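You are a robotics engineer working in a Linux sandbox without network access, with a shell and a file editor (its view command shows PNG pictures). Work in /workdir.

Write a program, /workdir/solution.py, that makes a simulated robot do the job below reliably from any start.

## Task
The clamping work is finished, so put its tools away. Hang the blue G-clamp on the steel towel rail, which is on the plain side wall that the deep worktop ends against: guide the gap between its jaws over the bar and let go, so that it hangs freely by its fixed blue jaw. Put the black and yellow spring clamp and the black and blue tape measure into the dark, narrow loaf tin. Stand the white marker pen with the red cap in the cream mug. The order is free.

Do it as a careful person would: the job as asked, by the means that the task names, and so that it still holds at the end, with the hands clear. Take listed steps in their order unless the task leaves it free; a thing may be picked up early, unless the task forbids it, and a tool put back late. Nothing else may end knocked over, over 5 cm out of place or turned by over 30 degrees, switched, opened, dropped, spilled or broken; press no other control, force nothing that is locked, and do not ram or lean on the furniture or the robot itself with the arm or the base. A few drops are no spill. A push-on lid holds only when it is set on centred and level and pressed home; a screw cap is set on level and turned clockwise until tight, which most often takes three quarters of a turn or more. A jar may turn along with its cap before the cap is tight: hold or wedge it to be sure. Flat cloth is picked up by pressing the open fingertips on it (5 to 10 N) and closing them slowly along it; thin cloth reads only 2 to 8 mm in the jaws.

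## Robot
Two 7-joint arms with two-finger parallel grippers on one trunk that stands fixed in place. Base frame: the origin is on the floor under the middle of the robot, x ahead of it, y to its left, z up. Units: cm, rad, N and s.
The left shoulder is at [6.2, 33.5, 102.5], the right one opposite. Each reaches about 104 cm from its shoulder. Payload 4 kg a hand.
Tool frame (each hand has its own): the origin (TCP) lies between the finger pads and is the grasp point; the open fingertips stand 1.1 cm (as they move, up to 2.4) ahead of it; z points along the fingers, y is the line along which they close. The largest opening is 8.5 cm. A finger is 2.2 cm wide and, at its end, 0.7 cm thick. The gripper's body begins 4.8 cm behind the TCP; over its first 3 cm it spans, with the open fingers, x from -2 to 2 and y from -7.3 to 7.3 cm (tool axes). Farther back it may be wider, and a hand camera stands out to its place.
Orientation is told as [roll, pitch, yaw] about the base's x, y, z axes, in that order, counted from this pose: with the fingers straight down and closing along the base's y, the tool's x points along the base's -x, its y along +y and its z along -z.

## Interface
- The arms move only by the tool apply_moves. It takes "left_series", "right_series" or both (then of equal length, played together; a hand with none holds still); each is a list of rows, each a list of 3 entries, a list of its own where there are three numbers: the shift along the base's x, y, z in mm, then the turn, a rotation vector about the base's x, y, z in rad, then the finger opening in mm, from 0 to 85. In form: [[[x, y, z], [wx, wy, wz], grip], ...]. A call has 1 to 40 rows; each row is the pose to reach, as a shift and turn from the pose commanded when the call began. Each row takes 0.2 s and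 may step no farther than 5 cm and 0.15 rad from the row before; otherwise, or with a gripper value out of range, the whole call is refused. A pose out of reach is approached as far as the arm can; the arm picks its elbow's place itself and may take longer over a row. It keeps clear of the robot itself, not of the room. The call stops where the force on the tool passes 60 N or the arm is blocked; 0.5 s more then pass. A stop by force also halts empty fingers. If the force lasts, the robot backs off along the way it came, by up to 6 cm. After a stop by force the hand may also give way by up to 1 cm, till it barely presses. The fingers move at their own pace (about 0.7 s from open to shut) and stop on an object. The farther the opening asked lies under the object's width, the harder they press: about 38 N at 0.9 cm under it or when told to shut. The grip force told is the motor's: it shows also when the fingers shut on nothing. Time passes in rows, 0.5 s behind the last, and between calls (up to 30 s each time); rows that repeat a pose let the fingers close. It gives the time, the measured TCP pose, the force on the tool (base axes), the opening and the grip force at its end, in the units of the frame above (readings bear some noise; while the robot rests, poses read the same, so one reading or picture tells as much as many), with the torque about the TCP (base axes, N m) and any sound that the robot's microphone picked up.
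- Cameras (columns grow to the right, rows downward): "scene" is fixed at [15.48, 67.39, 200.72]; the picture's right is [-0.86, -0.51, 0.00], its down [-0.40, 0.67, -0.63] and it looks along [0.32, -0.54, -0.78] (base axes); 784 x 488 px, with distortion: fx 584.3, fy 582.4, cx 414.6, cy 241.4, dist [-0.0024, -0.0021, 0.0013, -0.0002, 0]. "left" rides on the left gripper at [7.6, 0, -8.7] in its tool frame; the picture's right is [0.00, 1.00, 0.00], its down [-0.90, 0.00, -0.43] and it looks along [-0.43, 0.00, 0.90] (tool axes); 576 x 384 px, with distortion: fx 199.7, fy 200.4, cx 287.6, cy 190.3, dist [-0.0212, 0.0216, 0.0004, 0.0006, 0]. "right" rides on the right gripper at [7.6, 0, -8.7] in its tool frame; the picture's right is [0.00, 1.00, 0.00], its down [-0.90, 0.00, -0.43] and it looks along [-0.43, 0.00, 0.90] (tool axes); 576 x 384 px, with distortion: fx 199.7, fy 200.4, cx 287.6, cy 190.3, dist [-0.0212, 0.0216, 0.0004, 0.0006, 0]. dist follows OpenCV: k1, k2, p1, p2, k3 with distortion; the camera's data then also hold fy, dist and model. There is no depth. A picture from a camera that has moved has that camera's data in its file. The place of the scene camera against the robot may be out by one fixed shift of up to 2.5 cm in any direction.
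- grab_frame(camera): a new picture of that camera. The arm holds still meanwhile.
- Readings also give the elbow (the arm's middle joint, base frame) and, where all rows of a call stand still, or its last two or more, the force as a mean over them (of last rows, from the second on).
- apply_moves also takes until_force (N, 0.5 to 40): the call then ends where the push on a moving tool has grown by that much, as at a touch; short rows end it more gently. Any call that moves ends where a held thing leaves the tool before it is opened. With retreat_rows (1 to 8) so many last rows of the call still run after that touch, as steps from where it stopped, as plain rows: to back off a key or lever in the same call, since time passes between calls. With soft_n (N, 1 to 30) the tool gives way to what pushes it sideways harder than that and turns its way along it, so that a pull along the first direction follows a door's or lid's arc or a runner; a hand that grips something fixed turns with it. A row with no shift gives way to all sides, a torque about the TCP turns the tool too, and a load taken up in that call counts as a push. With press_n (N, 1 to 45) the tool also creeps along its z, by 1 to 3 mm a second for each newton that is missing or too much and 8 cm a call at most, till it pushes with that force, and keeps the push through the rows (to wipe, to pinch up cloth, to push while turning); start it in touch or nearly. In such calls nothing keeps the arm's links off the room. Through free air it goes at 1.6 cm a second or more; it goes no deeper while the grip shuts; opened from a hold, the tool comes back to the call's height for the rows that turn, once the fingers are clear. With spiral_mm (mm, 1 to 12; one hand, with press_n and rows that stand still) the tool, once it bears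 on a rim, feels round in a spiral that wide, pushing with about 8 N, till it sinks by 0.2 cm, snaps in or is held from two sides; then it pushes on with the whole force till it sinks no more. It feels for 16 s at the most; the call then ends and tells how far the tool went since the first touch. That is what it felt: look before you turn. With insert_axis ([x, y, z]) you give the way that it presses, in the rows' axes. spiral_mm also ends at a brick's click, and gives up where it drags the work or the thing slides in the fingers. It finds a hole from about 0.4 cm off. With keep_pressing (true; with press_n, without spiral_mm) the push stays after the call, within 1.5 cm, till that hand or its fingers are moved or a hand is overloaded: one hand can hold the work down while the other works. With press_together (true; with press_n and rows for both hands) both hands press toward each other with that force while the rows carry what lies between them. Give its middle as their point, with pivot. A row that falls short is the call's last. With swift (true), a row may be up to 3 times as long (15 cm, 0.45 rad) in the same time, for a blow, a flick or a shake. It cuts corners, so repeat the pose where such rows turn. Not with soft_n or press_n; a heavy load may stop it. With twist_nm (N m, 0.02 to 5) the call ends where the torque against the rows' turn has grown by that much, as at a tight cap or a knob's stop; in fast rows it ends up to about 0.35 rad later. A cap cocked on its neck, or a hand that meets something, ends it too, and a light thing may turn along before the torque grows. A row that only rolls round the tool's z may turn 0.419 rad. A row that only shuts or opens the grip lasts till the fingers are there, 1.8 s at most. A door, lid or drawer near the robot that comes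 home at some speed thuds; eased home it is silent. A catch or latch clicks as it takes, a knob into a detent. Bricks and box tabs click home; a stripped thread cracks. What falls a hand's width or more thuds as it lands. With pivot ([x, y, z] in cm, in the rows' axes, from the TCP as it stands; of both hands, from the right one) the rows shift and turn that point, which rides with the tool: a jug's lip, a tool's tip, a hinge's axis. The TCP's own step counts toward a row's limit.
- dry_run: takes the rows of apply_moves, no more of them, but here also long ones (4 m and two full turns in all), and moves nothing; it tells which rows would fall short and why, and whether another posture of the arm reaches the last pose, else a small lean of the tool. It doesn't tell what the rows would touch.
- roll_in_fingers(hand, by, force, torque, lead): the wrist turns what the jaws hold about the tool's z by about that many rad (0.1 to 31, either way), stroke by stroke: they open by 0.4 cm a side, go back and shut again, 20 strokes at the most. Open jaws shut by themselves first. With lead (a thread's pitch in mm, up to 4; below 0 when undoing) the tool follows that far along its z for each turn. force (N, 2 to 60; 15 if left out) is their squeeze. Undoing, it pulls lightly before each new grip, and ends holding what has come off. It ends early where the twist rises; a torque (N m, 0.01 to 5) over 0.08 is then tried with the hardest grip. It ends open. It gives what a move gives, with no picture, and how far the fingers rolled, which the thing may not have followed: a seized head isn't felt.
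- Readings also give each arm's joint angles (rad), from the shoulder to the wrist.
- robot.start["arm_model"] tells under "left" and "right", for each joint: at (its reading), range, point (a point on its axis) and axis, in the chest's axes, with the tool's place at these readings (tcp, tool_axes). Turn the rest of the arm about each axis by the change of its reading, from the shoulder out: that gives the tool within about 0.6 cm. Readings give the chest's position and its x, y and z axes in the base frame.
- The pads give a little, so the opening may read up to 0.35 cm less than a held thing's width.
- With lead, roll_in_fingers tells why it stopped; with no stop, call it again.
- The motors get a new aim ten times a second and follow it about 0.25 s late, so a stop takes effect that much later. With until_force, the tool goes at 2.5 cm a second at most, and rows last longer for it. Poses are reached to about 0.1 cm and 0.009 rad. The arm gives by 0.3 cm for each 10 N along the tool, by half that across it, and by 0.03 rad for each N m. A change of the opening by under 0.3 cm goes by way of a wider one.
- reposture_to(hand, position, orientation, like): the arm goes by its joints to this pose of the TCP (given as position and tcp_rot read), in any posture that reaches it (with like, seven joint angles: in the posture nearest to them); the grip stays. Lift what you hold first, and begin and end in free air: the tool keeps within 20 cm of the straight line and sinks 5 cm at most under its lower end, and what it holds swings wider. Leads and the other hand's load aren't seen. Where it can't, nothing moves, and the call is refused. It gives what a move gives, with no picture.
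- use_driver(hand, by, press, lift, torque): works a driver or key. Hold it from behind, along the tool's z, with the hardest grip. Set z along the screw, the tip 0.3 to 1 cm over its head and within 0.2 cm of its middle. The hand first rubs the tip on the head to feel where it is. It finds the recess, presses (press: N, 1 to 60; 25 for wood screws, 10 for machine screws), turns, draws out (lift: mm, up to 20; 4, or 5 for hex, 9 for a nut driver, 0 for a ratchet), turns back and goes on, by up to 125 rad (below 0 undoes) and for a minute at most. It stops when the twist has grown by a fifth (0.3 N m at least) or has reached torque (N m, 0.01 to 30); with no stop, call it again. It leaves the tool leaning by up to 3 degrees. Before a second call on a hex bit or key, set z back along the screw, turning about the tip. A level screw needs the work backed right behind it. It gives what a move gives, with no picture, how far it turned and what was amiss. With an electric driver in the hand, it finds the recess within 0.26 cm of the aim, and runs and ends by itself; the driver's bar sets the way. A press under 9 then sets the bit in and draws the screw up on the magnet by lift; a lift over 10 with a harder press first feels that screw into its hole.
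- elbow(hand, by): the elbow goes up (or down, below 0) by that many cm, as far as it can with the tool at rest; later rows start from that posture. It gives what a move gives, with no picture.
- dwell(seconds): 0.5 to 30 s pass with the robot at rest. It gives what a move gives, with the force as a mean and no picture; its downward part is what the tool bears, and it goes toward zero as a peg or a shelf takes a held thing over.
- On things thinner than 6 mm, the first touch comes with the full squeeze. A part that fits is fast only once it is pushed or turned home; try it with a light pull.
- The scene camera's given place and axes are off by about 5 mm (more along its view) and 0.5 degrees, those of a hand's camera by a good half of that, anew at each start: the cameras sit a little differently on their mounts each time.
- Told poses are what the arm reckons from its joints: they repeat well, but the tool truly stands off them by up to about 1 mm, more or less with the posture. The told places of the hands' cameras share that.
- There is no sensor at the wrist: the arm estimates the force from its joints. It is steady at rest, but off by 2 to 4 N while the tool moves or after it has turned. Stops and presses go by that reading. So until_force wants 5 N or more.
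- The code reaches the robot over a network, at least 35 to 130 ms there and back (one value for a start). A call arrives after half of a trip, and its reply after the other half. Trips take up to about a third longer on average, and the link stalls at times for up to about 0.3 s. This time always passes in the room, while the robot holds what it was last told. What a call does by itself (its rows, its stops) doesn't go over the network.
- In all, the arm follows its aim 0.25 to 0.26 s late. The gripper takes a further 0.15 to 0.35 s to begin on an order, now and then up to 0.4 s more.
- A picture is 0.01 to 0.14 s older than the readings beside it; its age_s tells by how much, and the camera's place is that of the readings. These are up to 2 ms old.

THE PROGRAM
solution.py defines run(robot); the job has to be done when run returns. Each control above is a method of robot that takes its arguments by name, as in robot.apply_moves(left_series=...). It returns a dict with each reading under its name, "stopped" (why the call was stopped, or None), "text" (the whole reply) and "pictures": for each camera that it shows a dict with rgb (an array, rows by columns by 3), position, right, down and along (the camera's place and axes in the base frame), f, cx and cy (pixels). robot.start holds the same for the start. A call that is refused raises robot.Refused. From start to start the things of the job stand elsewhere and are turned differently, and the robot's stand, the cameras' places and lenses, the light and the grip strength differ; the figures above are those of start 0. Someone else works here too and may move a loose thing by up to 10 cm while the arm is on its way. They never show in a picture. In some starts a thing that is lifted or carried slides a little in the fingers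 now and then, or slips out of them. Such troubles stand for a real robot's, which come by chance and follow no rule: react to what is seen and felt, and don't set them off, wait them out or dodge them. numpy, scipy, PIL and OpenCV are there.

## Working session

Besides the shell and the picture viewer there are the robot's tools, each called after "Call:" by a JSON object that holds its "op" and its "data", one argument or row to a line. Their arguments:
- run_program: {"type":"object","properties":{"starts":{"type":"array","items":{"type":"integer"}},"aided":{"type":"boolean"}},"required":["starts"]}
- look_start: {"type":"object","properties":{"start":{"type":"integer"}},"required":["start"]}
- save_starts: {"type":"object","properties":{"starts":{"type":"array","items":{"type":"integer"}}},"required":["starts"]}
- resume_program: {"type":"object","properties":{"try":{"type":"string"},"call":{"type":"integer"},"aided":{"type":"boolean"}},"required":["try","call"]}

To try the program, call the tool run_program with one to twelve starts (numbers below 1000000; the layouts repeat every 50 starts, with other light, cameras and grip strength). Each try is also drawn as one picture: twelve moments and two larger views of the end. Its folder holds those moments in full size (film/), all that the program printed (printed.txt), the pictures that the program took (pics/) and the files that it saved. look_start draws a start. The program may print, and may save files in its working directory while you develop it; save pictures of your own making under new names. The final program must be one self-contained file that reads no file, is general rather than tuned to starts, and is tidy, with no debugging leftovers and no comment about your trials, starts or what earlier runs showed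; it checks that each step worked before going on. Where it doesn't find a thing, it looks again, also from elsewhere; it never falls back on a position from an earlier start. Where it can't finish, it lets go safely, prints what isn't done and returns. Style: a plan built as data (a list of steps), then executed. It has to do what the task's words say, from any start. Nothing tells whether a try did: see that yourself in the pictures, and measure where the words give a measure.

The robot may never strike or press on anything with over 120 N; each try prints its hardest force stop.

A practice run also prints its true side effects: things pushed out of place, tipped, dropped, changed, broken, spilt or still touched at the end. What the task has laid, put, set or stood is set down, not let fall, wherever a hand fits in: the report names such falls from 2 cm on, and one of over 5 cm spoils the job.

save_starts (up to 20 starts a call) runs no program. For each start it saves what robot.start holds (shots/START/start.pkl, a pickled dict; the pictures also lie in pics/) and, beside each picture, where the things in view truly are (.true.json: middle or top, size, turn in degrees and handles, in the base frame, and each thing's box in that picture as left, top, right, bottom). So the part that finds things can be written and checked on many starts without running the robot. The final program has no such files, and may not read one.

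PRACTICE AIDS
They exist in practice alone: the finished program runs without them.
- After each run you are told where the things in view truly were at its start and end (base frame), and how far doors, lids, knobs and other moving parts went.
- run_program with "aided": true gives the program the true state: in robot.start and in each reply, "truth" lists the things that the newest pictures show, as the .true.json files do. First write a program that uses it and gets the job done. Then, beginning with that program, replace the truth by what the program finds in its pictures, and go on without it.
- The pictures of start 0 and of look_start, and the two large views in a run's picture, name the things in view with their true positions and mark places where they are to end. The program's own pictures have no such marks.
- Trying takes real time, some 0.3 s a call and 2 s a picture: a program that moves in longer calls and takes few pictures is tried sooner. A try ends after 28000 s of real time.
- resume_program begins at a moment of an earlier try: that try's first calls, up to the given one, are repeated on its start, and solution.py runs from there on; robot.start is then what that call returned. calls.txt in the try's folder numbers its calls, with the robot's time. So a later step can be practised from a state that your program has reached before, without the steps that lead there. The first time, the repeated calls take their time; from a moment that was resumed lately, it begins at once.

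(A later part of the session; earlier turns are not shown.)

```bash
cd /workdir && cat src/g_scene.py src/f_rig.py
```

```text
# ------------------------------------- what is where, and where it shall go

SPARE_PLACE = "worktop"
WITHIN_REACH = np.array([(x, y) for x in (15, 45, 75, 105) for y in range(-105, 106, 30)
                         if 15 < np.hypot(x - 6, abs(y) - 33) < 100], float)
TIN_FLOOR, MUG_FLOOR, MUG_RIM = 0.4, 0.7, 9.5
SEAT = np.array([7.0, 1.0, 0])
GAP_MIDDLE = 5.3
# How far from the middle of the mug the pen passes its rim, and how it leans.
PEN_STANCES = [(0.5, 0.0), (1.5, 0.0), (2.5, 0.14), (2.5, 0.28), (2.5, 0.4), (2.5, 0.52)]


@dataclass
class Goals:
    """Ways for a held thing, four poses each, that end where it is let go; and what each costs."""
    ways: np.ndarray
    costs: np.ndarray


def lowered(poses, costs, heights):
    return Goals(shift(np.array(heights)[:, None] * Z) @ poses[:, None], costs)


class Scene:
    """What is believed about the room. Poses are those of the things that no hand holds.

    A doubted thing needs a new look before it is relied on; an unproven one may yet turn out to be something else.
    """

    def __init__(self):
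        self.poses, self.homes, self.last_seen, self.taken_from = {}, {}, {}, {}
        self.rail = self.bench = self.lane = self.length = None
        self.doubted, self.unproven, self.decoys = {RAIL}, {}, []

    def others(self, name):
        """Shapes and poses of all but a thing and its contents."""
        return [(SHAPES[each], pose) for each, pose in self.poses.items()
                if name not in (each, self.homes.get(each, ""))]

    def move(self, name, pose):
        """Notes where a thing rests; what has been put into it goes along."""
        old = self.poses.get(name, pose)
        if SHAPES[name].symmetric and old[:3, 0] @ pose[:3, 0] < 0:
            pose = pose @ turn(Z, np.pi)
        for each in [each for each, home in self.homes.items() if home == name]:
            self.poses[each] = pose @ inverse(old) @ self.poses[each]
        self.poses[name] = pose
        if name not in self.unproven:
            self.last_seen[name] = pose

    def find(self, name, pose):
        """Notes a sighting of a missing thing, which is unproven unless the thing was last seen near there."""
        self.doubted.add(name)
        if not self.is_familiar(name, pose[:2, 3]):
            self.unproven[name] = pose
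        self.move(name, pose)

    def prove(self, name):
        self.unproven.pop(name, None)
        self.doubted.discard(name)
        self.last_seen[name] = self.poses[name]

    def is_familiar(self, name, place):
        return name in self.last_seen and np.linalg.norm(self.last_seen[name][:2, 3] - place) < 20

    def lies_in(self, name, home):
        """Whether a thing that is thought to rest on the worktop is within the walls of its home."""
        if home not in SHAPES:
            return False
        return SHAPES[home].parts[0].box.at(self.poses[home]).distance(self.poses[name][:3, 3] + Z) < 0

    def forget(self, name):
        """Takes a thing for missing; if it was unproven, its first and last place count as those of look-alikes."""
        if name in self.unproven:
            self.decoys += [self.unproven.pop(name)[:2, 3], self.poses[name][:2, 3]]
        self.poses.pop(name, None)
        self.homes.pop(name, None)

    def solids(self, but=None):
        return [solid for shape, pose in self.others(but) for solid in shape.solids(pose)]

    def outline_bench(self):
        """Sets the bench's frame (on the worktop, level with the foremost thing, x to the back) and its free lane.

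        The worktop is known to reach as far from the rail as things rest on it.
        """
        resting = [pose[:3, 3] for pose in {**self.poses, **self.taken_from}.values() if pose[2, 3] < WORKTOP + 4]
        places = carry(inverse(self.rail), np.array(resting or [80 * X]))
        depths, lengths, _ = places[abs(places[:, 0] - np.sort(places[:, 0])[len(places) // 2]) < 17].T
        foremost = depths[abs(depths).argmin()]
        self.bench = self.rail @ shift(foremost, 0, WORKTOP - self.rail[2, 3]) @ turn(Z, 0 if foremost > 0 else np.pi)
        self.lane, self.length = abs(depths.mean() - foremost) - 1, lengths.max()

    def fittings(self):
        """The wall and the rail."""
        if self.rail is None:
            return []
        parts = [rod("", (-RAIL_HALF, 0, 0), (RAIL_HALF, 0, 0), 2 * RAIL_RADIUS)]
        parts += [rod("", (x, RAIL_RADIUS, 0), (x, -RAIL_DEPTH, 0), 2.4 * RAIL_RADIUS) for x in (-RAIL_HALF, RAIL_HALF)]
        wall = Box(shift(0, -RAIL_DEPTH - 50, 0), (300, 50, 300))
        return [box.at(self.rail) for box in [wall] + [part.box for part in parts]]

    def room(self):
        """All that is fixed, with a rising allowance for whatever stands at the back of the worktop."""
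        worktop, behind = Box(shift(0, 0, WORKTOP - 50), (300, 300, 50)), Box(shift(-75, 0, 100), (50, 300, 200))
        solids = TRUNK + self.fittings() + [worktop, behind]
        if self.bench is not None:
            solids += [Box(self.bench @ shift(74, 0, 0), (50, 300, 5)),
                       Box(self.bench @ shift(27, 0, 5) @ turn(Y, -np.pi / 4) @ shift(0, 0, -50), (300, 300, 50))]
        return solids

    def no_fly(self):
        """The layers over the worktop in which loose things may stand: low ones in front, tall ones at the back."""
        if self.bench is None:
            return [Box(shift(0, 0, WORKTOP), (300, 300, 10.5))]
        return [Box(self.bench @ shift(100 + depth, 0, 0), (100, 300, top)) for depth, top in ((-10, 10.5), (30, 27))]

    def exposure(self, poses, caution=0):
        """How badly a thing would fall from each pose, from 0 low over the worktop to 1 high up or over the floor."""
        bench = shift(45, 0, WORKTOP) if self.bench is None else self.bench
        depth, _, height = np.moveaxis((inverse(bench) @ poses)[..., :3, 3], -1, 0)
        return np.maximum(ramp(depth, 1 + caution, -4), ramp(height, 30 - 1.5 * caution, 50))

    def inward(self, name):
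        """The shift that takes a thing away from the worktop's edge as far as there is room for it."""
        if self.bench is None:
            return np.zeros(3)
        poses = shift(np.arange(1, 6)[:, None] * self.bench[:3, 0]) @ self.poses[name]
        free = clearance(poses, SHAPES[name].balls, self.solids(name)) > 0
        useful = free & ((inverse(self.bench) @ poses)[:, 0, 3] < 9)
        return np.cumprod(useful).sum() * self.bench[:3, 0]

    def sliding(self, name, offsets, yaws):
        """Motions that slide a thing about its balance point in five stages, and their costs.

        It must keep off the edges, the back of the worktop and other things.
        """
        pose, shape, solids = self.poses[name], SHAPES[name], self.solids(name) + self.fittings()
        balance, shares = (pose @ shift(shape.balance))[:3, 3], np.linspace(0.2, 1, 5)
        places = balance + shares[:, None] * offsets[:, None]
        motions = shift(places) @ turn(Z, shares * yaws[:, None]) @ shift(-balance)
        start, end = ((inverse(self.bench) @ each)[..., 0, 3] - self.lane for each in (pose, motions[:, -1] @ pose))
        lengths = (inverse(self.rail) @ motions[:, -1] @ pose)[:, 1, 3]
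        fair = (end > min(start, -3)) & (end < max(start, 4)) & (lengths < self.length - 1)
        room = np.full(len(end), -1.0)
        room[fair] = clearance(motions[fair] @ pose, shape.balls, solids).min(axis=1)
        free = room > np.clip(clearance(pose, shape.balls, solids), 0, 2)
        return motions, np.where(free, 0.04 * end ** 2 + 0.1 * (6 - room) ** 2, np.inf)

    def is_plausible(self, place):
        """Whether a place is on the worktop, within reach and not taken by a look-alike."""
        taken = any(np.linalg.norm(place - decoy) < 7 for decoy in self.decoys)
        if taken or np.hypot(place[0] - 6, abs(place[1]) - 33) > 110:
            return False
        return self.bench is None or (inverse(self.bench) @ shift(*place, WORKTOP))[0, 3] > -16

    def search_places(self, name):
        """Where to look for a missing thing, beginning where it was last seen or else among the other things."""
        known = [self.last_seen[name]] if name in self.last_seen else list(self.poses.values())
        origin = np.mean([pose[:2, 3] for pose in known] or [(60, 0)], axis=0)
        return sorted([origin, *WITHIN_REACH],
                      key=lambda place: (not self.is_plausible(place), np.linalg.norm(place - origin)))

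    def landmarks(self, name):
        """Points that a camera should take in to see a thing or the rail."""
        if name == RAIL:
            return carry(self.rail, RAIL_LINE[::2])
        corners = SHAPES[name].corners
        return carry(self.poses[name], corners[::len(corners) // 14 | 1])

    def goals(self, name, home):
        return {RAIL: self._on_rail, TIN: self._in_tin, MUG: self._in_mug, SPARE_PLACE: self._set_aside}[home](name)

    def settled_poses(self, name, home):
        """Poses in which a thing may have come to rest on the rail or in the mug."""
        if home == RAIL:
            along, skew, seat = combinations(np.arange(-18, 18.1, 0.75), np.radians(np.arange(-50, 51, 20)),
                                             [-1.5, 0, 1])
            hooks = SEAT + seat[:, None] * Y
            swing = np.arctan2(*(hooks - SHAPES[name].balance)[:, 1::-1].T)
            on_bar = self.rail @ shift(along[:, None] * X) @ turn(Z, skew)
            return on_bar @ turn(Y, -np.pi / 2) @ turn(Z, -swing) @ shift(-hooks)
        yaw, (out, lean) = np.radians(np.arange(0, 360, 15))[:, None], np.array(PEN_STANCES).T
        rim = shift(self.poses[MUG][:3, 3]) @ turn(Z, yaw) @ shift(out[:, None] * X + MUG_RIM * Z)
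        rim = rim @ turn(Y, lean - np.pi / 2)
        return (rim @ shift((6.7 - (MUG_RIM - MUG_FLOOR) / np.cos(lean))[:, None] * X)).reshape(-1, 4, 4)

    def _on_rail(self, name):
        """The gap between the jaws passes level over the bar, and then the fixed jaw comes down on it."""
        along, skew, tip, lean = combinations([-15, -11, -6, 0, 6, 11, 15], np.radians([-35, -25, -12, 0, 12, 25, 35]),
                                              np.radians([-4, 4, 14]), np.radians([-20, -10, 0, 10, 20]))
        seats = SEAT - (1 / np.cos(skew) - 1)[:, None] * 1.2 * Y
        on_bar = shift(along[:, None] * X) @ turn(Y, lean) @ turn(X, tip) @ turn(Z, skew)
        seated = on_bar @ turn(Y, -np.pi / 2) @ shift(-seats)
        lift = SEAT[0] - GAP_MIDDLE
        offsets = np.array([(0, 10.5, lift), (0, 7, lift), (0, 0, lift), (0, 0, 0)])
        ways = self.rail @ shift(along[:, None, None] * X) @ turn(X, tip)[:, None]
        ways = ways @ shift(offsets) @ turn(X, -tip)[:, None]
        costs = (along / 18) ** 2 + 2 * skew ** 2 + 6 * skew ** 4 + 3 * abs(tip - 0.07) + 2 * abs(lean) + 6 * lean ** 2
        return Goals(ways @ shift(-along[:, None, None] * X) @ seated[:, None], costs)

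    def _in_mug(self, name):
        """The pen goes in cap up, foot first."""
        leans = np.radians([-20, -10, 0, 10, 20])
        yaw, a, b = combinations(np.radians(np.arange(0, 360, 15)), leans[1:-1], leans)
        poses = turn(Z, yaw) @ turn(X, a) @ turn(Y, b - np.pi / 2) @ shift(2.3 * X)
        poses[:, 2, 3] += MUG_FLOOR - carry(poses, SHAPES[name].corners)[..., 2].min(axis=1)
        return lowered(shift(self.poses[MUG][:3, 3]) @ poses, 1.5 * abs(a) + 6 * b ** 2, [12, MUG_RIM, 5, 0])

    def _tilted(self, shape, yaws):
        """The resting attitudes with the tilts that a far reach calls for, and their resting heights."""
        rest, yaw, a, b = combinations(range(len(shape.rests)), yaws,
                                       np.radians(np.arange(-45, 46, 9)), np.radians(np.arange(-24, 25, 12)))
        attitudes = np.array(shape.rests)[rest]
        heights = attitudes[:, 2, 3].copy()
        attitudes[:, 2, 3] = 0
        return turn(X, a) @ turn(Y, b) @ turn(Z, yaw) @ attitudes, heights, 0.8 * np.hypot(a, b)

    def _set_aside(self, name):
        shape = SHAPES[name]
        poses, heights, costs = self._tilted(shape, np.radians(np.arange(0, 360, 30)))
        poses[:, 2, 3] = -carry(poses, shape.corners)[..., 2].min(axis=1)
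        costs = costs + 0.6 * (poses[:, 2, 3] - heights)
        index, x, y = combinations(np.argsort(costs)[:300], [-4, 0, 4], [-4, 0, 4])
        poses = shift(*self.taken_from[name][:2, 3], WORKTOP) @ shift(np.c_[x, y, 0 * x]) @ poses[index]
        free = clearance(poses, shape.balls, self.solids(name)) > 0.5
        return lowered(poses[free], (costs[index] + 0.15 * np.hypot(x, y))[free], [12, 8, 4.5, 0])

    def _tin_relief(self, scale):
        """Heights of the tin's floor, walls and contents on a grid about its middle."""
        x, y = np.meshgrid(np.arange(-20 * scale, 20 * scale) / scale, np.arange(-20 * scale, 20 * scale) / scale)
        relief = (TIN_FLOOR + 6.2 * np.maximum(np.maximum(abs(x) - 10.5, abs(y) - 4.6), 0)).astype(np.float32)
        for name in [name for name, home in self.homes.items() if home == TIN]:
            corners = carry(inverse(self.poses[TIN]) @ self.poses[name], SHAPES[name].corners)
            hull, layer = cv2.convexHull(((corners[:, :2] + 20) * scale).astype(np.int32)), np.zeros_like(relief)
            cv2.fillConvexPoly(layer, hull, corners[:, 2].max())
            relief = np.maximum(relief, layer)
        return relief

    def _in_tin(self, name, scale=5):
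        """The thing is lowered onto the relief; low, roomy places near an end of the tin cost least."""
        shape, relief = SHAPES[name], self._tin_relief(scale)
        attitudes, heights, tilts = self._tilted(shape, np.arange(4) * np.pi / 2)
        x, y = combinations(np.arange(-8.8, 8.9, 0.8), np.arange(-2.4, 2.5, 0.6))
        widened = cv2.dilate(relief, np.ones((7, 7)))
        poses, costs = [], []
        for attitude, height, tilt in zip(attitudes, heights, tilts):
            points = carry(attitude, shape.corners)
            columns, rows = (np.round((points[:, i] + offset[:, None] + 20) * scale).astype(int)
                             for i, offset in enumerate((x, y)))
            z, roomy_z = ((levels[rows, columns] - points[:, 2]).max(axis=1) for levels in (relief, widened))
            drop = z - TIN_FLOOR - height
            from_end = np.maximum(10.3 - abs(x) - abs(points[:, 0]).max(), 0)
            cost = tilt + (0.6 + 0.3 * drop) * drop + 0.15 * (roomy_z - z) + 0.15 * from_end
            for i in np.argsort(cost)[:40]:
                for above in (0, 1, 2, 3):
                    if drop[i] + above < 4.4 and cost[i] < 7:
                        poses.append(shift(x[i], y[i], z[i] + above) @ attitude)
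                        costs.append(cost[i] + (0.8 + 0.25 * above) * above)
        return lowered(self.poses[TIN] @ np.reshape(poses, (-1, 4, 4)), np.array(costs), [12, 8, 4.5, 0])


# ------------------------------------------------------ working the robot

@dataclass
class Load:
    """A thing in a hand, its pose in the tool's frame, and how far the fingertips reach past where they pinch it."""
    name: str
    pose: np.ndarray
    bite: float


class Dropped(Setback):
    def __init__(self, name, pose):
        super().__init__(f"the {name} left the fingers")
        self.name, self.pose = name, pose


class Rig:
    """The robot's controls and readings, in poses and centimetres."""

    def __init__(self, robot):
        self.robot, self.readings = robot, dict(robot.start)
        chest = np.array(robot.start["chest position"], float)
        self.arms = {hand: Arm(robot.start["arm_model"][hand], chest) for hand in HANDS}
        self.grips = {hand: WIDE_OPEN for hand in HANDS}
        self.loads = {}
        self.scene_shift = np.zeros(3)

    def tool(self, hand):
        pose = shift(self.readings[f"{hand}_position"])
        pose[:3, :3] = Rotation.from_euler("xyz", self.readings[f"{hand}_tcp_rot"]).as_matrix()
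        return pose @ FINGERS_DOWN

    def joints(self, hand):
        return np.array(self.readings[f"{hand}_joint angles"], float)

    def opening(self, hand):
        return float(np.clip(self.readings[f"{hand}_gripper_width"], 0, WIDE_OPEN))

    def held(self, hand):
        return self.tool(hand) @ self.loads[hand].pose

    def weight(self, hand):
        return SHAPES[self.loads[hand].name].weight if hand in self.loads else 0.0

    def burden(self, hand):
        """Balls around a hand and what it holds, in the tool's frame."""
        load = self.loads.get(hand)
        held = [carry_balls(load.pose, SHAPES[load.name].balls)] if load else []
        return np.vstack([hand_balls(self.opening(hand))] + held)

    def cluster(self, hand):
        """The room that an arm takes up, with its hand and load."""
        return Cluster(np.vstack([self.arms[hand].balls(self.joints(hand)),
                                  carry_balls(self.tool(hand), self.burden(hand))]))

    def look(self, camera, masking_loads=False):
        """A new picture, in which the robot, and if wished what it holds, is marked as blocking the view."""
        data = dict(self.robot.grab_frame(camera=camera)["pictures"][camera])
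        if camera == "scene":
            data["position"] = data["position"] + self.scene_shift
        balls = [self.arms[hand].balls(self.joints(hand)) for hand in HANDS]
        balls += [carry_balls(self.tool(hand), hand_outline(self.opening(hand))) for hand in HANDS]
        if masking_loads:
            balls += [carry_balls(self.held(hand), SHAPES[load.name].balls + [0, 0, 0, 0.7])
                      for hand, load in self.loads.items()]
        return Picture(data, np.vstack(balls))

    def _call(self, control, **arguments):
        """Uses a control and tells whether it was stopped; notices a load that is gone."""
        try:
            reply = getattr(self.robot, control)(**arguments)
        except self.robot.Refused as refusal:
            raise Refusal(f"the robot refused a move ({refusal})") from refusal
        self.readings.update(reply)
        if reply["stopped"] and self.loads:
            self.readings.update(self.robot.dwell(seconds=0.8))
        for hand, load in list(self.loads.items()):
            if self.opening(hand) < 0.6:
                pose = self.held(hand)
                del self.loads[hand]
                self.set_grip(hand, 2.0)
                raise Dropped(load.name, pose)
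        return bool(reply["stopped"])

    def set_grip(self, hand, opening):
        if opening != self.grips[hand]:
            self.grips[hand] = opening
            self._call("apply_moves", **{f"{hand}_series": [[[0, 0, 0], [0, 0, 0], 10 * opening]] * 2})

    def slide(self, hand, poses, step=2.0, touch=None):
        """Moves in straight lines through the poses and tells whether a touch of so many newtons ended it."""
        start = self.tool(hand)
        way = np.concatenate([between(a, b, step, 0.08) for a, b in zip([start, *poses], poses)])
        offsets, vectors = twist(start, way)
        rows = [[(10 * offset).tolist(), vector.tolist(), 10 * self.grips[hand]]
                for offset, vector in zip(offsets, vectors)]
        stopped = self._call("apply_moves", **{f"{hand}_series": rows}, **({"until_force": touch} if touch else {}))
        if not (stopped and touch):
            self._expect(hand, poses[-1])
        return stopped

    def swing(self, hand, postures, end):
        """Goes by the joints through the postures, in pieces short enough to keep to the checked way."""
        arm, way = self.arms[hand], []
        for a, b in zip(postures, postures[1:]):
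            distance = apart(*arm.chain(np.array([a, b]))[2])[0]
            way += list(np.linspace(a, b, 2 + int(max(abs(b - a).max() / 1.0, distance / 30)))[1:])
        while way:
            origin, posture = self.tool(hand), self.joints(hand)
            pose = arm.chain(way[0])[2] if way[1:] else end
            try:
                if self._reposture(hand, pose, way[0]):
                    self._reposture(hand, origin, posture)
                    raise Setback(f"the {hand} arm was stopped on its way and went back")
            except Refusal:
                if abs(way[0] - posture).max() > 0.15:
                    way.insert(0, (posture + way[0]) / 2)
                    continue
                self.slide(hand, [pose])
            self._expect(hand, pose)
            del way[0]

    def _reposture(self, hand, pose, posture):
        m = pose @ FINGERS_DOWN
        angles = [np.arctan2(m[2, 1], m[2, 2]), np.arctan2(-m[2, 0], np.hypot(m[0, 0], m[1, 0])), yaw_of(m)]
        return self._call("reposture_to", hand=hand, position=pose[:3, 3].tolist(),
                          orientation=[float(angle) for angle in angles], like=posture.tolist())

    def _expect(self, hand, pose):
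        """Makes sure that a hand is at a pose, giving it a moment to settle."""
        for _ in range(3):
            distance, angle = apart(self.tool(hand), pose)
            if distance < 1.2 and angle < 0.1:
                return
            self._call("dwell", seconds=0.8)
        raise Blocked(f"the {hand} hand ended {distance:.1f} cm and {angle:.2f} rad off its aim")
```

```bash
cd /workdir && sed -n 1,340p src/h_planner.py
```

```text
# ------------------------------------------------------------------ planning

PARKED = np.array([0, -0.25, 0, 1.25, 0, 1.85, 1.6])
PLAY = 2.0
HANDOVER_COST = 2.5
# A grasp that costs more is worth sliding a thing for, or dragging it; each such move raises that bar.
SHUNT_COST, DRAG_COST, MOVE_COST = 12.0, 15.5, 1.2
EASY_REACH = 68.0
EASY_SQUEEZE = 13.0
TIP_GAP = -0.05


def opening_for(width):
    """How far the fingers open to take or release something so wide."""
    return np.minimum(width + PLAY, WIDE_OPEN)


@dataclass
class Grasps:
    """Tool poses in a thing's frame, with the width that each pinches and how far the fingertips reach past it."""
    tools: np.ndarray
    widths: np.ndarray
    bites: np.ndarray
    costs: np.ndarray

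    def __getitem__(self, index):
        return Grasps(self.tools[index], self.widths[index], self.bites[index], self.costs[index])

    def load(self, name, index):
        return Load(name, inverse(self.tools[index]), self.bites[index])

    @property
    def openings(self):
        return opening_for(self.widths)

    def strain(self, shape, poses):
        """Cost of the squeeze that keeps the thing from turning in each grasp; the poses broadcast against the grasps.

        Flat pads resist a turn in the thing's own plane far better than one out of it.
        """
        pads = self.tools[:, :3, 3] + (fingertip(self.widths) - 1.2)[:, None] * self.tools[:, :3, 2]
        x, y, _ = (shape.balance - pads).T * shape.weight / EASY_SQUEEZE
        up = np.moveaxis(poses[..., 2, :3], -1, 0)
        return (x * x + y * y) * up[2] ** 2 + (0.3 * (x * up[1] - y * up[0])) ** 2

    def pull(self, shape, poses):
        """Cost of the share of the thing's weight that draws it out toward the fingertips."""
        down = -(poses[..., 2, :3] * self.tools[:, :3, 2]).sum(axis=-1)
        return shape.weight * np.maximum(down - 0.3, 0)

    def frailty(self, shape):
        """Cost of carrying a heavy thing by a narrow part, which can roll between the pads, or with their very tips."""
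        return 0.12 * (shape.weight / self.widths) ** 2 + 0.26 * (shape.weight * np.maximum(1.05 - self.bites, 0)) ** 2


def room_to_enter(shape, tools, width):
    """How far the hand keeps off a thing as it comes in to each grasp, opened for a width."""
    balls = np.vstack([finger_balls(opening_for(width)), HAND_BODY])
    ways = tools[:, None] @ shift(-np.arange(0, 6, 0.7)[:, None] * Z)
    return clearance(ways, balls, shape.solids(np.eye(4)), 1.0).min(axis=1)


def site_grasps(shape):
    """Every approach to every site that keeps the open hand off the thing."""
    angle, flip = combinations(np.radians(np.arange(0, 360, 12)), [0, np.pi])
    rows = []
    for site in shape.sites:
        frame = facing(site.point, Z if abs(site.closing[2]) < 0.5 else X, site.closing) @ turn(Z, -np.pi / 2)
        tools = frame @ turn(Y, angle) @ turn(Z, flip) @ shift(0, 0, site.bite - fingertip(site.width))
        free = room_to_enter(shape, tools, site.width)
        rows += [(tool, site.width, site.bite, site.cost + 0.5 * max(0.6 - room, 0))
                 for tool, room in zip(tools, free) if room > 0.15]
    return Grasps(*map(np.array, zip(*rows)))


def hand_gaps(first, second):
    """Clearance between two hands on one thing, for each pair of their grasps."""
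    a, b = ([carry_balls(tool, hand_balls(opening)) for tool, opening in zip(each.tools, each.openings)]
            for each in (first, second))
    starts, b = np.cumsum([0] + [len(balls) for balls in b[:-1]]), np.vstack(b)
    return np.array([np.minimum.reduceat(Cluster(balls).distance(b[:, :3]) - b[:, 3], starts) for balls in a])


def cheapest_path(nodes, costs, true_cost, familiar):
    """The nodes on a cheap way from the first to the second.

    Only edges that come into question are worked out. The others count as ever dearer, except among the first,
    familiar nodes.
    """
    checked, strange = np.zeros(costs.shape, bool), np.indices(costs.shape).max(axis=0) >= familiar
    for caution in np.linspace(0, 4, 1500):
        reckoned = costs * (1 + caution * (strange & ~checked))
        before, path = dijkstra(reckoned, indices=0, return_predecessors=True)[1], [1]
        while path[0] > 0:
            path.insert(0, before[path[0]])
        if path[0] < 0:
            break
        unchecked = [edge for edge in zip(path, path[1:]) if not checked[edge]]
        if not unchecked:
            return nodes[path]
        a, b = min(unchecked, key=min)
        costs[a, b] = costs[b, a] = true_cost(nodes[a], nodes[b])
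        checked[a, b] = checked[b, a] = True
    return None


@dataclass
class Stroke:
    """Straight moves of one hand through its key poses, begun in a given posture."""
    hand: str
    keys: np.ndarray
    posture: np.ndarray
    width: float
    cost: float = 0.0
    index: int = 0

    @property
    def opening(self):
        return opening_for(self.width)


@dataclass
class Options:
    """Many possible strokes: their costs so far, the widths and weight that they pinch, and their key poses."""
    costs: np.ndarray
    widths: np.ndarray
    weight: float
    keys: callable


class Planner:
    """Chooses grasps, places, viewpoints and ways that the arms can reach without touching anything."""

    def __init__(self, rig, scene):
        self.rig, self.scene = rig, scene
        self.random = np.random.default_rng(0)
        self.site_grasps = {name: site_grasps(shape) for name, shape in SHAPES.items() if shape.sites}
        self.onward, self.tried_holds = {}, {name: [] for name in SHAPES}
        self.waypoints = {hand: PARKED[None] for hand in HANDS}
        self.parked = {hand: Stroke(hand, arm.chain(PARKED[None])[2], PARKED, WIDE_OPEN)
                       for hand, arm in rig.arms.items()}

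    def _usual_room(self, hand):
        """The room as it is while the other arm is parked."""
        return self.scene.room() + [Cluster(self.sweep(self.parked[other(hand)]) + [0, 0, 0, 3])]

    def _present_room(self, hand):
        return self.scene.room() + [Cluster(self.rig.cluster(other(hand)).balls + [0, 0, 0, 3])]

    def _mount(self, hand):
        return Box(shift(self.rig.arms[hand].shoulder - 10 * Z), (7, 7, 18))

    def _bay(self, hand):
        """The space beside and behind the place where an arm parks."""
        return Box(shift(-30, 125 * np.sign(self.rig.arms[hand].shoulder[1]), 100), (50, 100, 200))

    def _postures(self, hand, keys, weight, solids, origin=None):
        """For each series of tool poses, the cost of the best way to hold the arm, and its first posture.

        origin is the posture that a load is carried from or to, if that is not the present one.
        """
        arm = self.rig.arms[hand]
        q = arm.postures(keys.reshape(-1, 4, 4)).reshape(keys.shape[:2] + (-1, 7))
        places, axes, _ = arm.chain(q[:, :, :len(arm.SWIVELS)])
        room = np.tile(gap(arm.links(places), arm.RADII, solids, care=8.0).min(axis=1), 4)
        margin = arm.margin(q).min(axis=1)
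        jump = abs(np.diff(q, axis=1)).max(axis=(1, 3), initial=0)
        change = abs(q[:, 0] - (self.rig.joints(hand) if origin is None else origin))
        toil = 0.12 if origin is not None or hand in self.rig.loads else 0.03
        costs = np.tile(0.3 * arm.SWIVELS ** 2 + arm.overload(places, axes, weight).max(axis=1), 4)
        costs += 0.4 * np.sqrt(change.max(axis=-1)) + toil * change.sum(axis=-1)
        costs += 2 * np.maximum(0.45 - margin, 0) + 0.1 * (8 - room) + 0.3 * jump
        costs[(margin < 0.12) | (room < 2) | (jump > 1.0)] = np.inf
        best = costs.argmin(axis=1)
        return costs.min(axis=1), q[np.arange(len(q)), 0, best]

    def _rate(self, hand, options, solids, groups=None, room=None):
        """Total costs and postures of the options, worked out until each group's best is known.

        Each batch takes in the most promising ones, and a thinning sample of the rest.
        """
        arm, room = self.rig.arms[hand], room or self._usual_room(hand)
        groups = np.zeros(len(options.costs), int) if groups is None else groups
        waiting = np.argsort(options.costs)[:np.isfinite(options.costs).sum()]
        best, totals, postures = np.full(groups.max(initial=0) + 1, np.inf), np.full(len(groups), np.inf), {}
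        for _ in range(60):
            if not len(waiting):
                break
            ranks = np.arange(min(len(waiting), 250))
            ranks += ((len(waiting) - len(ranks)) * (ranks / 250) ** 4).astype(int)
            batch, waiting = waiting[ranks], np.delete(waiting, ranks)
            keys = options.keys(batch)
            steps = keys[:, :-1, None] + np.diff(keys, axis=1)[:, :, None] * np.arange(3)[:, None, None] / 3
            steps = np.concatenate([steps.reshape(len(keys), -1, 4, 4), keys[:, -1:]], axis=1)
            free = np.where(arm.slack(arm.wrists(keys)).min(axis=1) > 1.2, 1.5, -1.0)
            checks = [(HAND_BODY, room + solids + [self._mount(hand)], 0.7, True)]
            checks += [(finger_balls(opening_for(width)), self.scene.fittings() + solids, 0.0,
                        options.widths[batch] == width) for width in np.unique(options.widths[batch])]
            for balls, against, spare, chosen in checks:
                chosen = chosen & (free > 0.2)
                least = clearance(steps[chosen], balls, against, 2.2).min(axis=1)
                free[chosen] = np.minimum(free[chosen], least - spare)
            batch, keys, free = (each[free > 0.2] for each in (batch, keys, free))
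            if len(batch):
                costs, q = self._postures(hand, keys, options.weight, room + solids)
                totals[batch] = options.costs[batch] + costs + 0.6 * (1.5 - free) ** 2
                postures.update(zip(batch, q))
                np.minimum.at(best, groups[batch], totals[batch])
                waiting = waiting[options.costs[waiting] + 0.5 < best[groups[waiting]]]
        return totals, postures

    def _traced(self, hand, keys, q, solids):
        """The exact first posture, if the arm can follow the keys from it."""
        arm = self.rig.arms[hand]
        q, reached = arm.follow(q, keys[0], rounds=8)
        way = [q]
        for pose in [pose for a, b in zip(keys, keys[1:]) for pose in between(a, b, 3.0, 0.15)]:
            q, arrived = arm.follow(q, pose)
            way.append(q)
            reached &= arrived
        places, _, poses = arm.chain(np.array(way))
        room = min(gap(arm.links(places), arm.RADII, solids).min(),
                   arm.own_gap(places, poses, self.rig.burden(hand)).min())
        return way[0] if reached and arm.margin(np.array(way)).min() > 0.06 and room > 1 else None

    def _strokes(self, hand, options, totals, postures, room=None):
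        """The rated options that bear a close check, best first."""
        for index in np.argsort(totals)[:min(25, np.isfinite(totals).sum())]:
            keys = options.keys(np.array([index]))[0]
            posture = self._traced(hand, keys, postures[index], room or self._usual_room(hand))
            if posture is not None:
                yield Stroke(hand, keys, posture, options.widths[index], totals[index], index)

    def _best(self, hand, options, solids, room):
        """The best of the options to which the arm has a way from where it is."""
        strokes = self._strokes(hand, options, *self._rate(hand, options, solids, room=room), room)
        return next((stroke for stroke in islice(strokes, 7)
                     if self.route(hand, stroke.posture, rounds=1) is not None), None)

    def _pinches(self, name):
        """Grasps from above with the fingertips no lower than the worktop: their tool poses, and how each holds."""
        pose, shape, grasps = self.scene.poses[name], SHAPES[name], self.site_grasps[name]
        tools = pose @ grasps.tools
        from_above = np.flatnonzero((tools[:, 2, 2] < -0.55) & (abs(tools[:, 2, 1]) < 0.3))
        index, roll = combinations(from_above, np.radians(np.arange(-24, 25, 6)))
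        grasps, tools = grasps[index], tools[index]
        points = tools[:, :3, 3] + (fingertip(grasps.widths) - grasps.bites)[:, None] * tools[:, :3, 2]
        faces = points[:, 2] + np.outer([-0.5, 0.5], grasps.widths * tools[:, 2, 1])
        tools = about(points, (roll - np.arcsin(tools[:, 2, 1]))[:, None] * unit(np.cross(tools[:, :3, 1], Z))) @ tools
        lowest = np.minimum(*[tools[:, 2, 3] + fingertip(opening) * tools[:, 2, 2] - 1.1 * abs(tools[:, 2, 0])
                              - (opening / 2 + 0.7) * abs(tools[:, 2, 1])
                              for opening in (grasps.widths, grasps.openings)])
        back = np.maximum(WORKTOP + TIP_GAP - lowest, 0) / -tools[:, 2, 2]
        tools, grasps.tools = (each @ shift(-back[:, None] * Z) for each in (tools, grasps.tools))
        tips = tools[:, 2, 3] + fingertip(grasps.widths) * tools[:, 2, 2]
        tips = tips + np.outer([-0.5, 0.5], grasps.widths * tools[:, 2, 1])
        grasps.bites = (faces - tips).min(axis=0) + 0.6 * abs(tools[:, 2, 0])
        room = np.zeros(len(tools))
        for width in np.unique(grasps.widths):
            room[grasps.widths == width] = room_to_enter(shape, inverse(pose) @ tools[grasps.widths == width], width)
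        grasps.costs += (1 + shape.weight) * np.maximum(0.83 - grasps.bites, 0) ** 2 + 0.5 * (1 + tools[:, 2, 2])
        grasps.costs += (1 + shape.weight + 6 * np.maximum(0.8 - room, 0)) * abs(roll)
        for held, width in self.tried_holds[name]:
            grasps.costs += 0.7 * (apart(grasps.tools, inverse(held))[1] < 0.5) + 0.5 * (grasps.widths == width)
        useful = (grasps.bites > -0.2) & (room > 0.2)
        return tools[useful], grasps[useful]

    def _liftings(self, name):
        """The tool poses in which each hold takes up a thing's weight, and those holds.

        Where its weight would twist it, it is reared up on its far end. A shallow hold does not carry a heavy
        thing safely.
        """
        pose, shape = self.scene.poses[name], SHAPES[name]
        tools, holds = self._pinches(name)
        index, rear = combinations(np.arange(len(tools)), np.radians([0, 40, 65, 78]))
        useful = (rear == 0) | (holds.strain(shape, pose)[index] > 1.2)
        tools, holds, rear = tools[index[useful]], holds[index[useful]], rear[useful]
        pads = tools[:, :3, 3] + tools[:, :3, 2]
        axes = unit(np.cross(Z, carry(pose, np.array([shape.balance]))[0] - pads))
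        motions = np.stack([about(pads, share * rear[:, None] * axes) for share in np.linspace(0, 1, 5)], axis=1)
        sunk = WORKTOP - carry(motions @ pose, shape.corners[::3])[..., 2].min(axis=-1)
        strain = holds.strain(shape, motions[:, -1] @ pose)
        shallow = 0.13 * shape.weight ** 2 * ramp(holds.bites, 0.75, 0.62)
        holds.costs += strain + 2 * np.maximum(strain - 1.2, 0) + 0.8 * rear + shallow
        return shift((sunk - sunk[:, :1])[..., None] * Z) @ motions @ tools[:, None], holds

    def _pick_options(self, hand, name, liftings, holds):
        """Strokes that pinch a thing and lift it, away from the edge if there is room.

        The worktop shares the weight at first.
        """
        arm, weight, inward = self.rig.arms[hand], SHAPES[name].weight, shift(self.scene.inward(name))
        solids = self.scene.solids(name)

        def keys(batch):
            rising = list(np.moveaxis(liftings[batch], 1, 0))
            free = clearance(shift(2.5 * Z) @ inward @ rising[-1], HAND_BODY, solids, 2.0) > 1.2
            safer = arm.drawn_in(np.where(free[:, None, None], inward, np.eye(4)) @ rising[-1], weight)
            lifted = [arm.eased(shift(height * Z) @ safer) for height in (3.5, 12)]
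            return np.stack(self._way_in(hand, rising[0]) + rising + [shift(2 * Z) @ rising[-1]] + lifted, axis=1)

        return Options(self._if_reached(hand, liftings, holds.costs), holds.widths, weight / 2, keys)

    def above(self, hand, tools):
        return self.rig.arms[hand].eased(shift(12 * Z) @ tools)

    def _way_in(self, hand, tools):
        return [self.above(hand, tools), tools @ shift(-5 * Z)]

    def _if_reached(self, hand, series, costs):
        """The costs, made infinite where a series of tool poses leaves the arm's reach."""
        arm = self.rig.arms[hand]
        return np.where(arm.slack(arm.wrists(series)).min(axis=-1) > 1.2, costs, np.inf)

    def _risk(self, name, grasps, poses):
        """Cost of the chance that a thing turns in the fingers, or slides out where it would fall badly."""
        strain = grasps.strain(SHAPES[name], poses)
        return strain + self.scene.exposure(poses) * (3 * strain + 1.3 * grasps.pull(SHAPES[name], poses))

    def _place_options(self, hand, name, goals, grasps):
        """Every goal with every grasp: the way in, and then the hand drawn back."""
        arm, count = self.rig.arms[hand], len(grasps.costs)
        costs = goals.costs[:, None] + grasps.costs + self._risk(name, grasps, goals.ways[:, -1:])
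        costs += self.scene.exposure(goals.ways[:, -1:]) * grasps.frailty(SHAPES[name])
        costs[clearance(goals.ways[:, 0], SHAPES[name].balls, [self._mount(each) for each in HANDS]) < 1.5] = np.inf
        for key in (1, -1):
            costs[arm.slack(carry(goals.ways[:, key], arm.wrists(grasps.tools))) < 1.2] = np.inf
        costs[carry(goals.ways[:, -1], arm.wrists(grasps.tools))[..., 2] < WORKTOP + 8] = np.inf

        def keys(batch):
            tools = goals.ways[batch // count] @ grasps.tools[batch % count, None]
            tools[:, 0] = arm.eased(tools[:, 0])
            return np.concatenate([tools, tools[:, [-1, 0]] @ shift(-5 * Z)], axis=1)

        return Options(costs.ravel(), np.tile(grasps.widths, len(goals.costs)), SHAPES[name].weight, keys)

    def _direct_costs(self, hand, name, goals, grasps, each=True):
```

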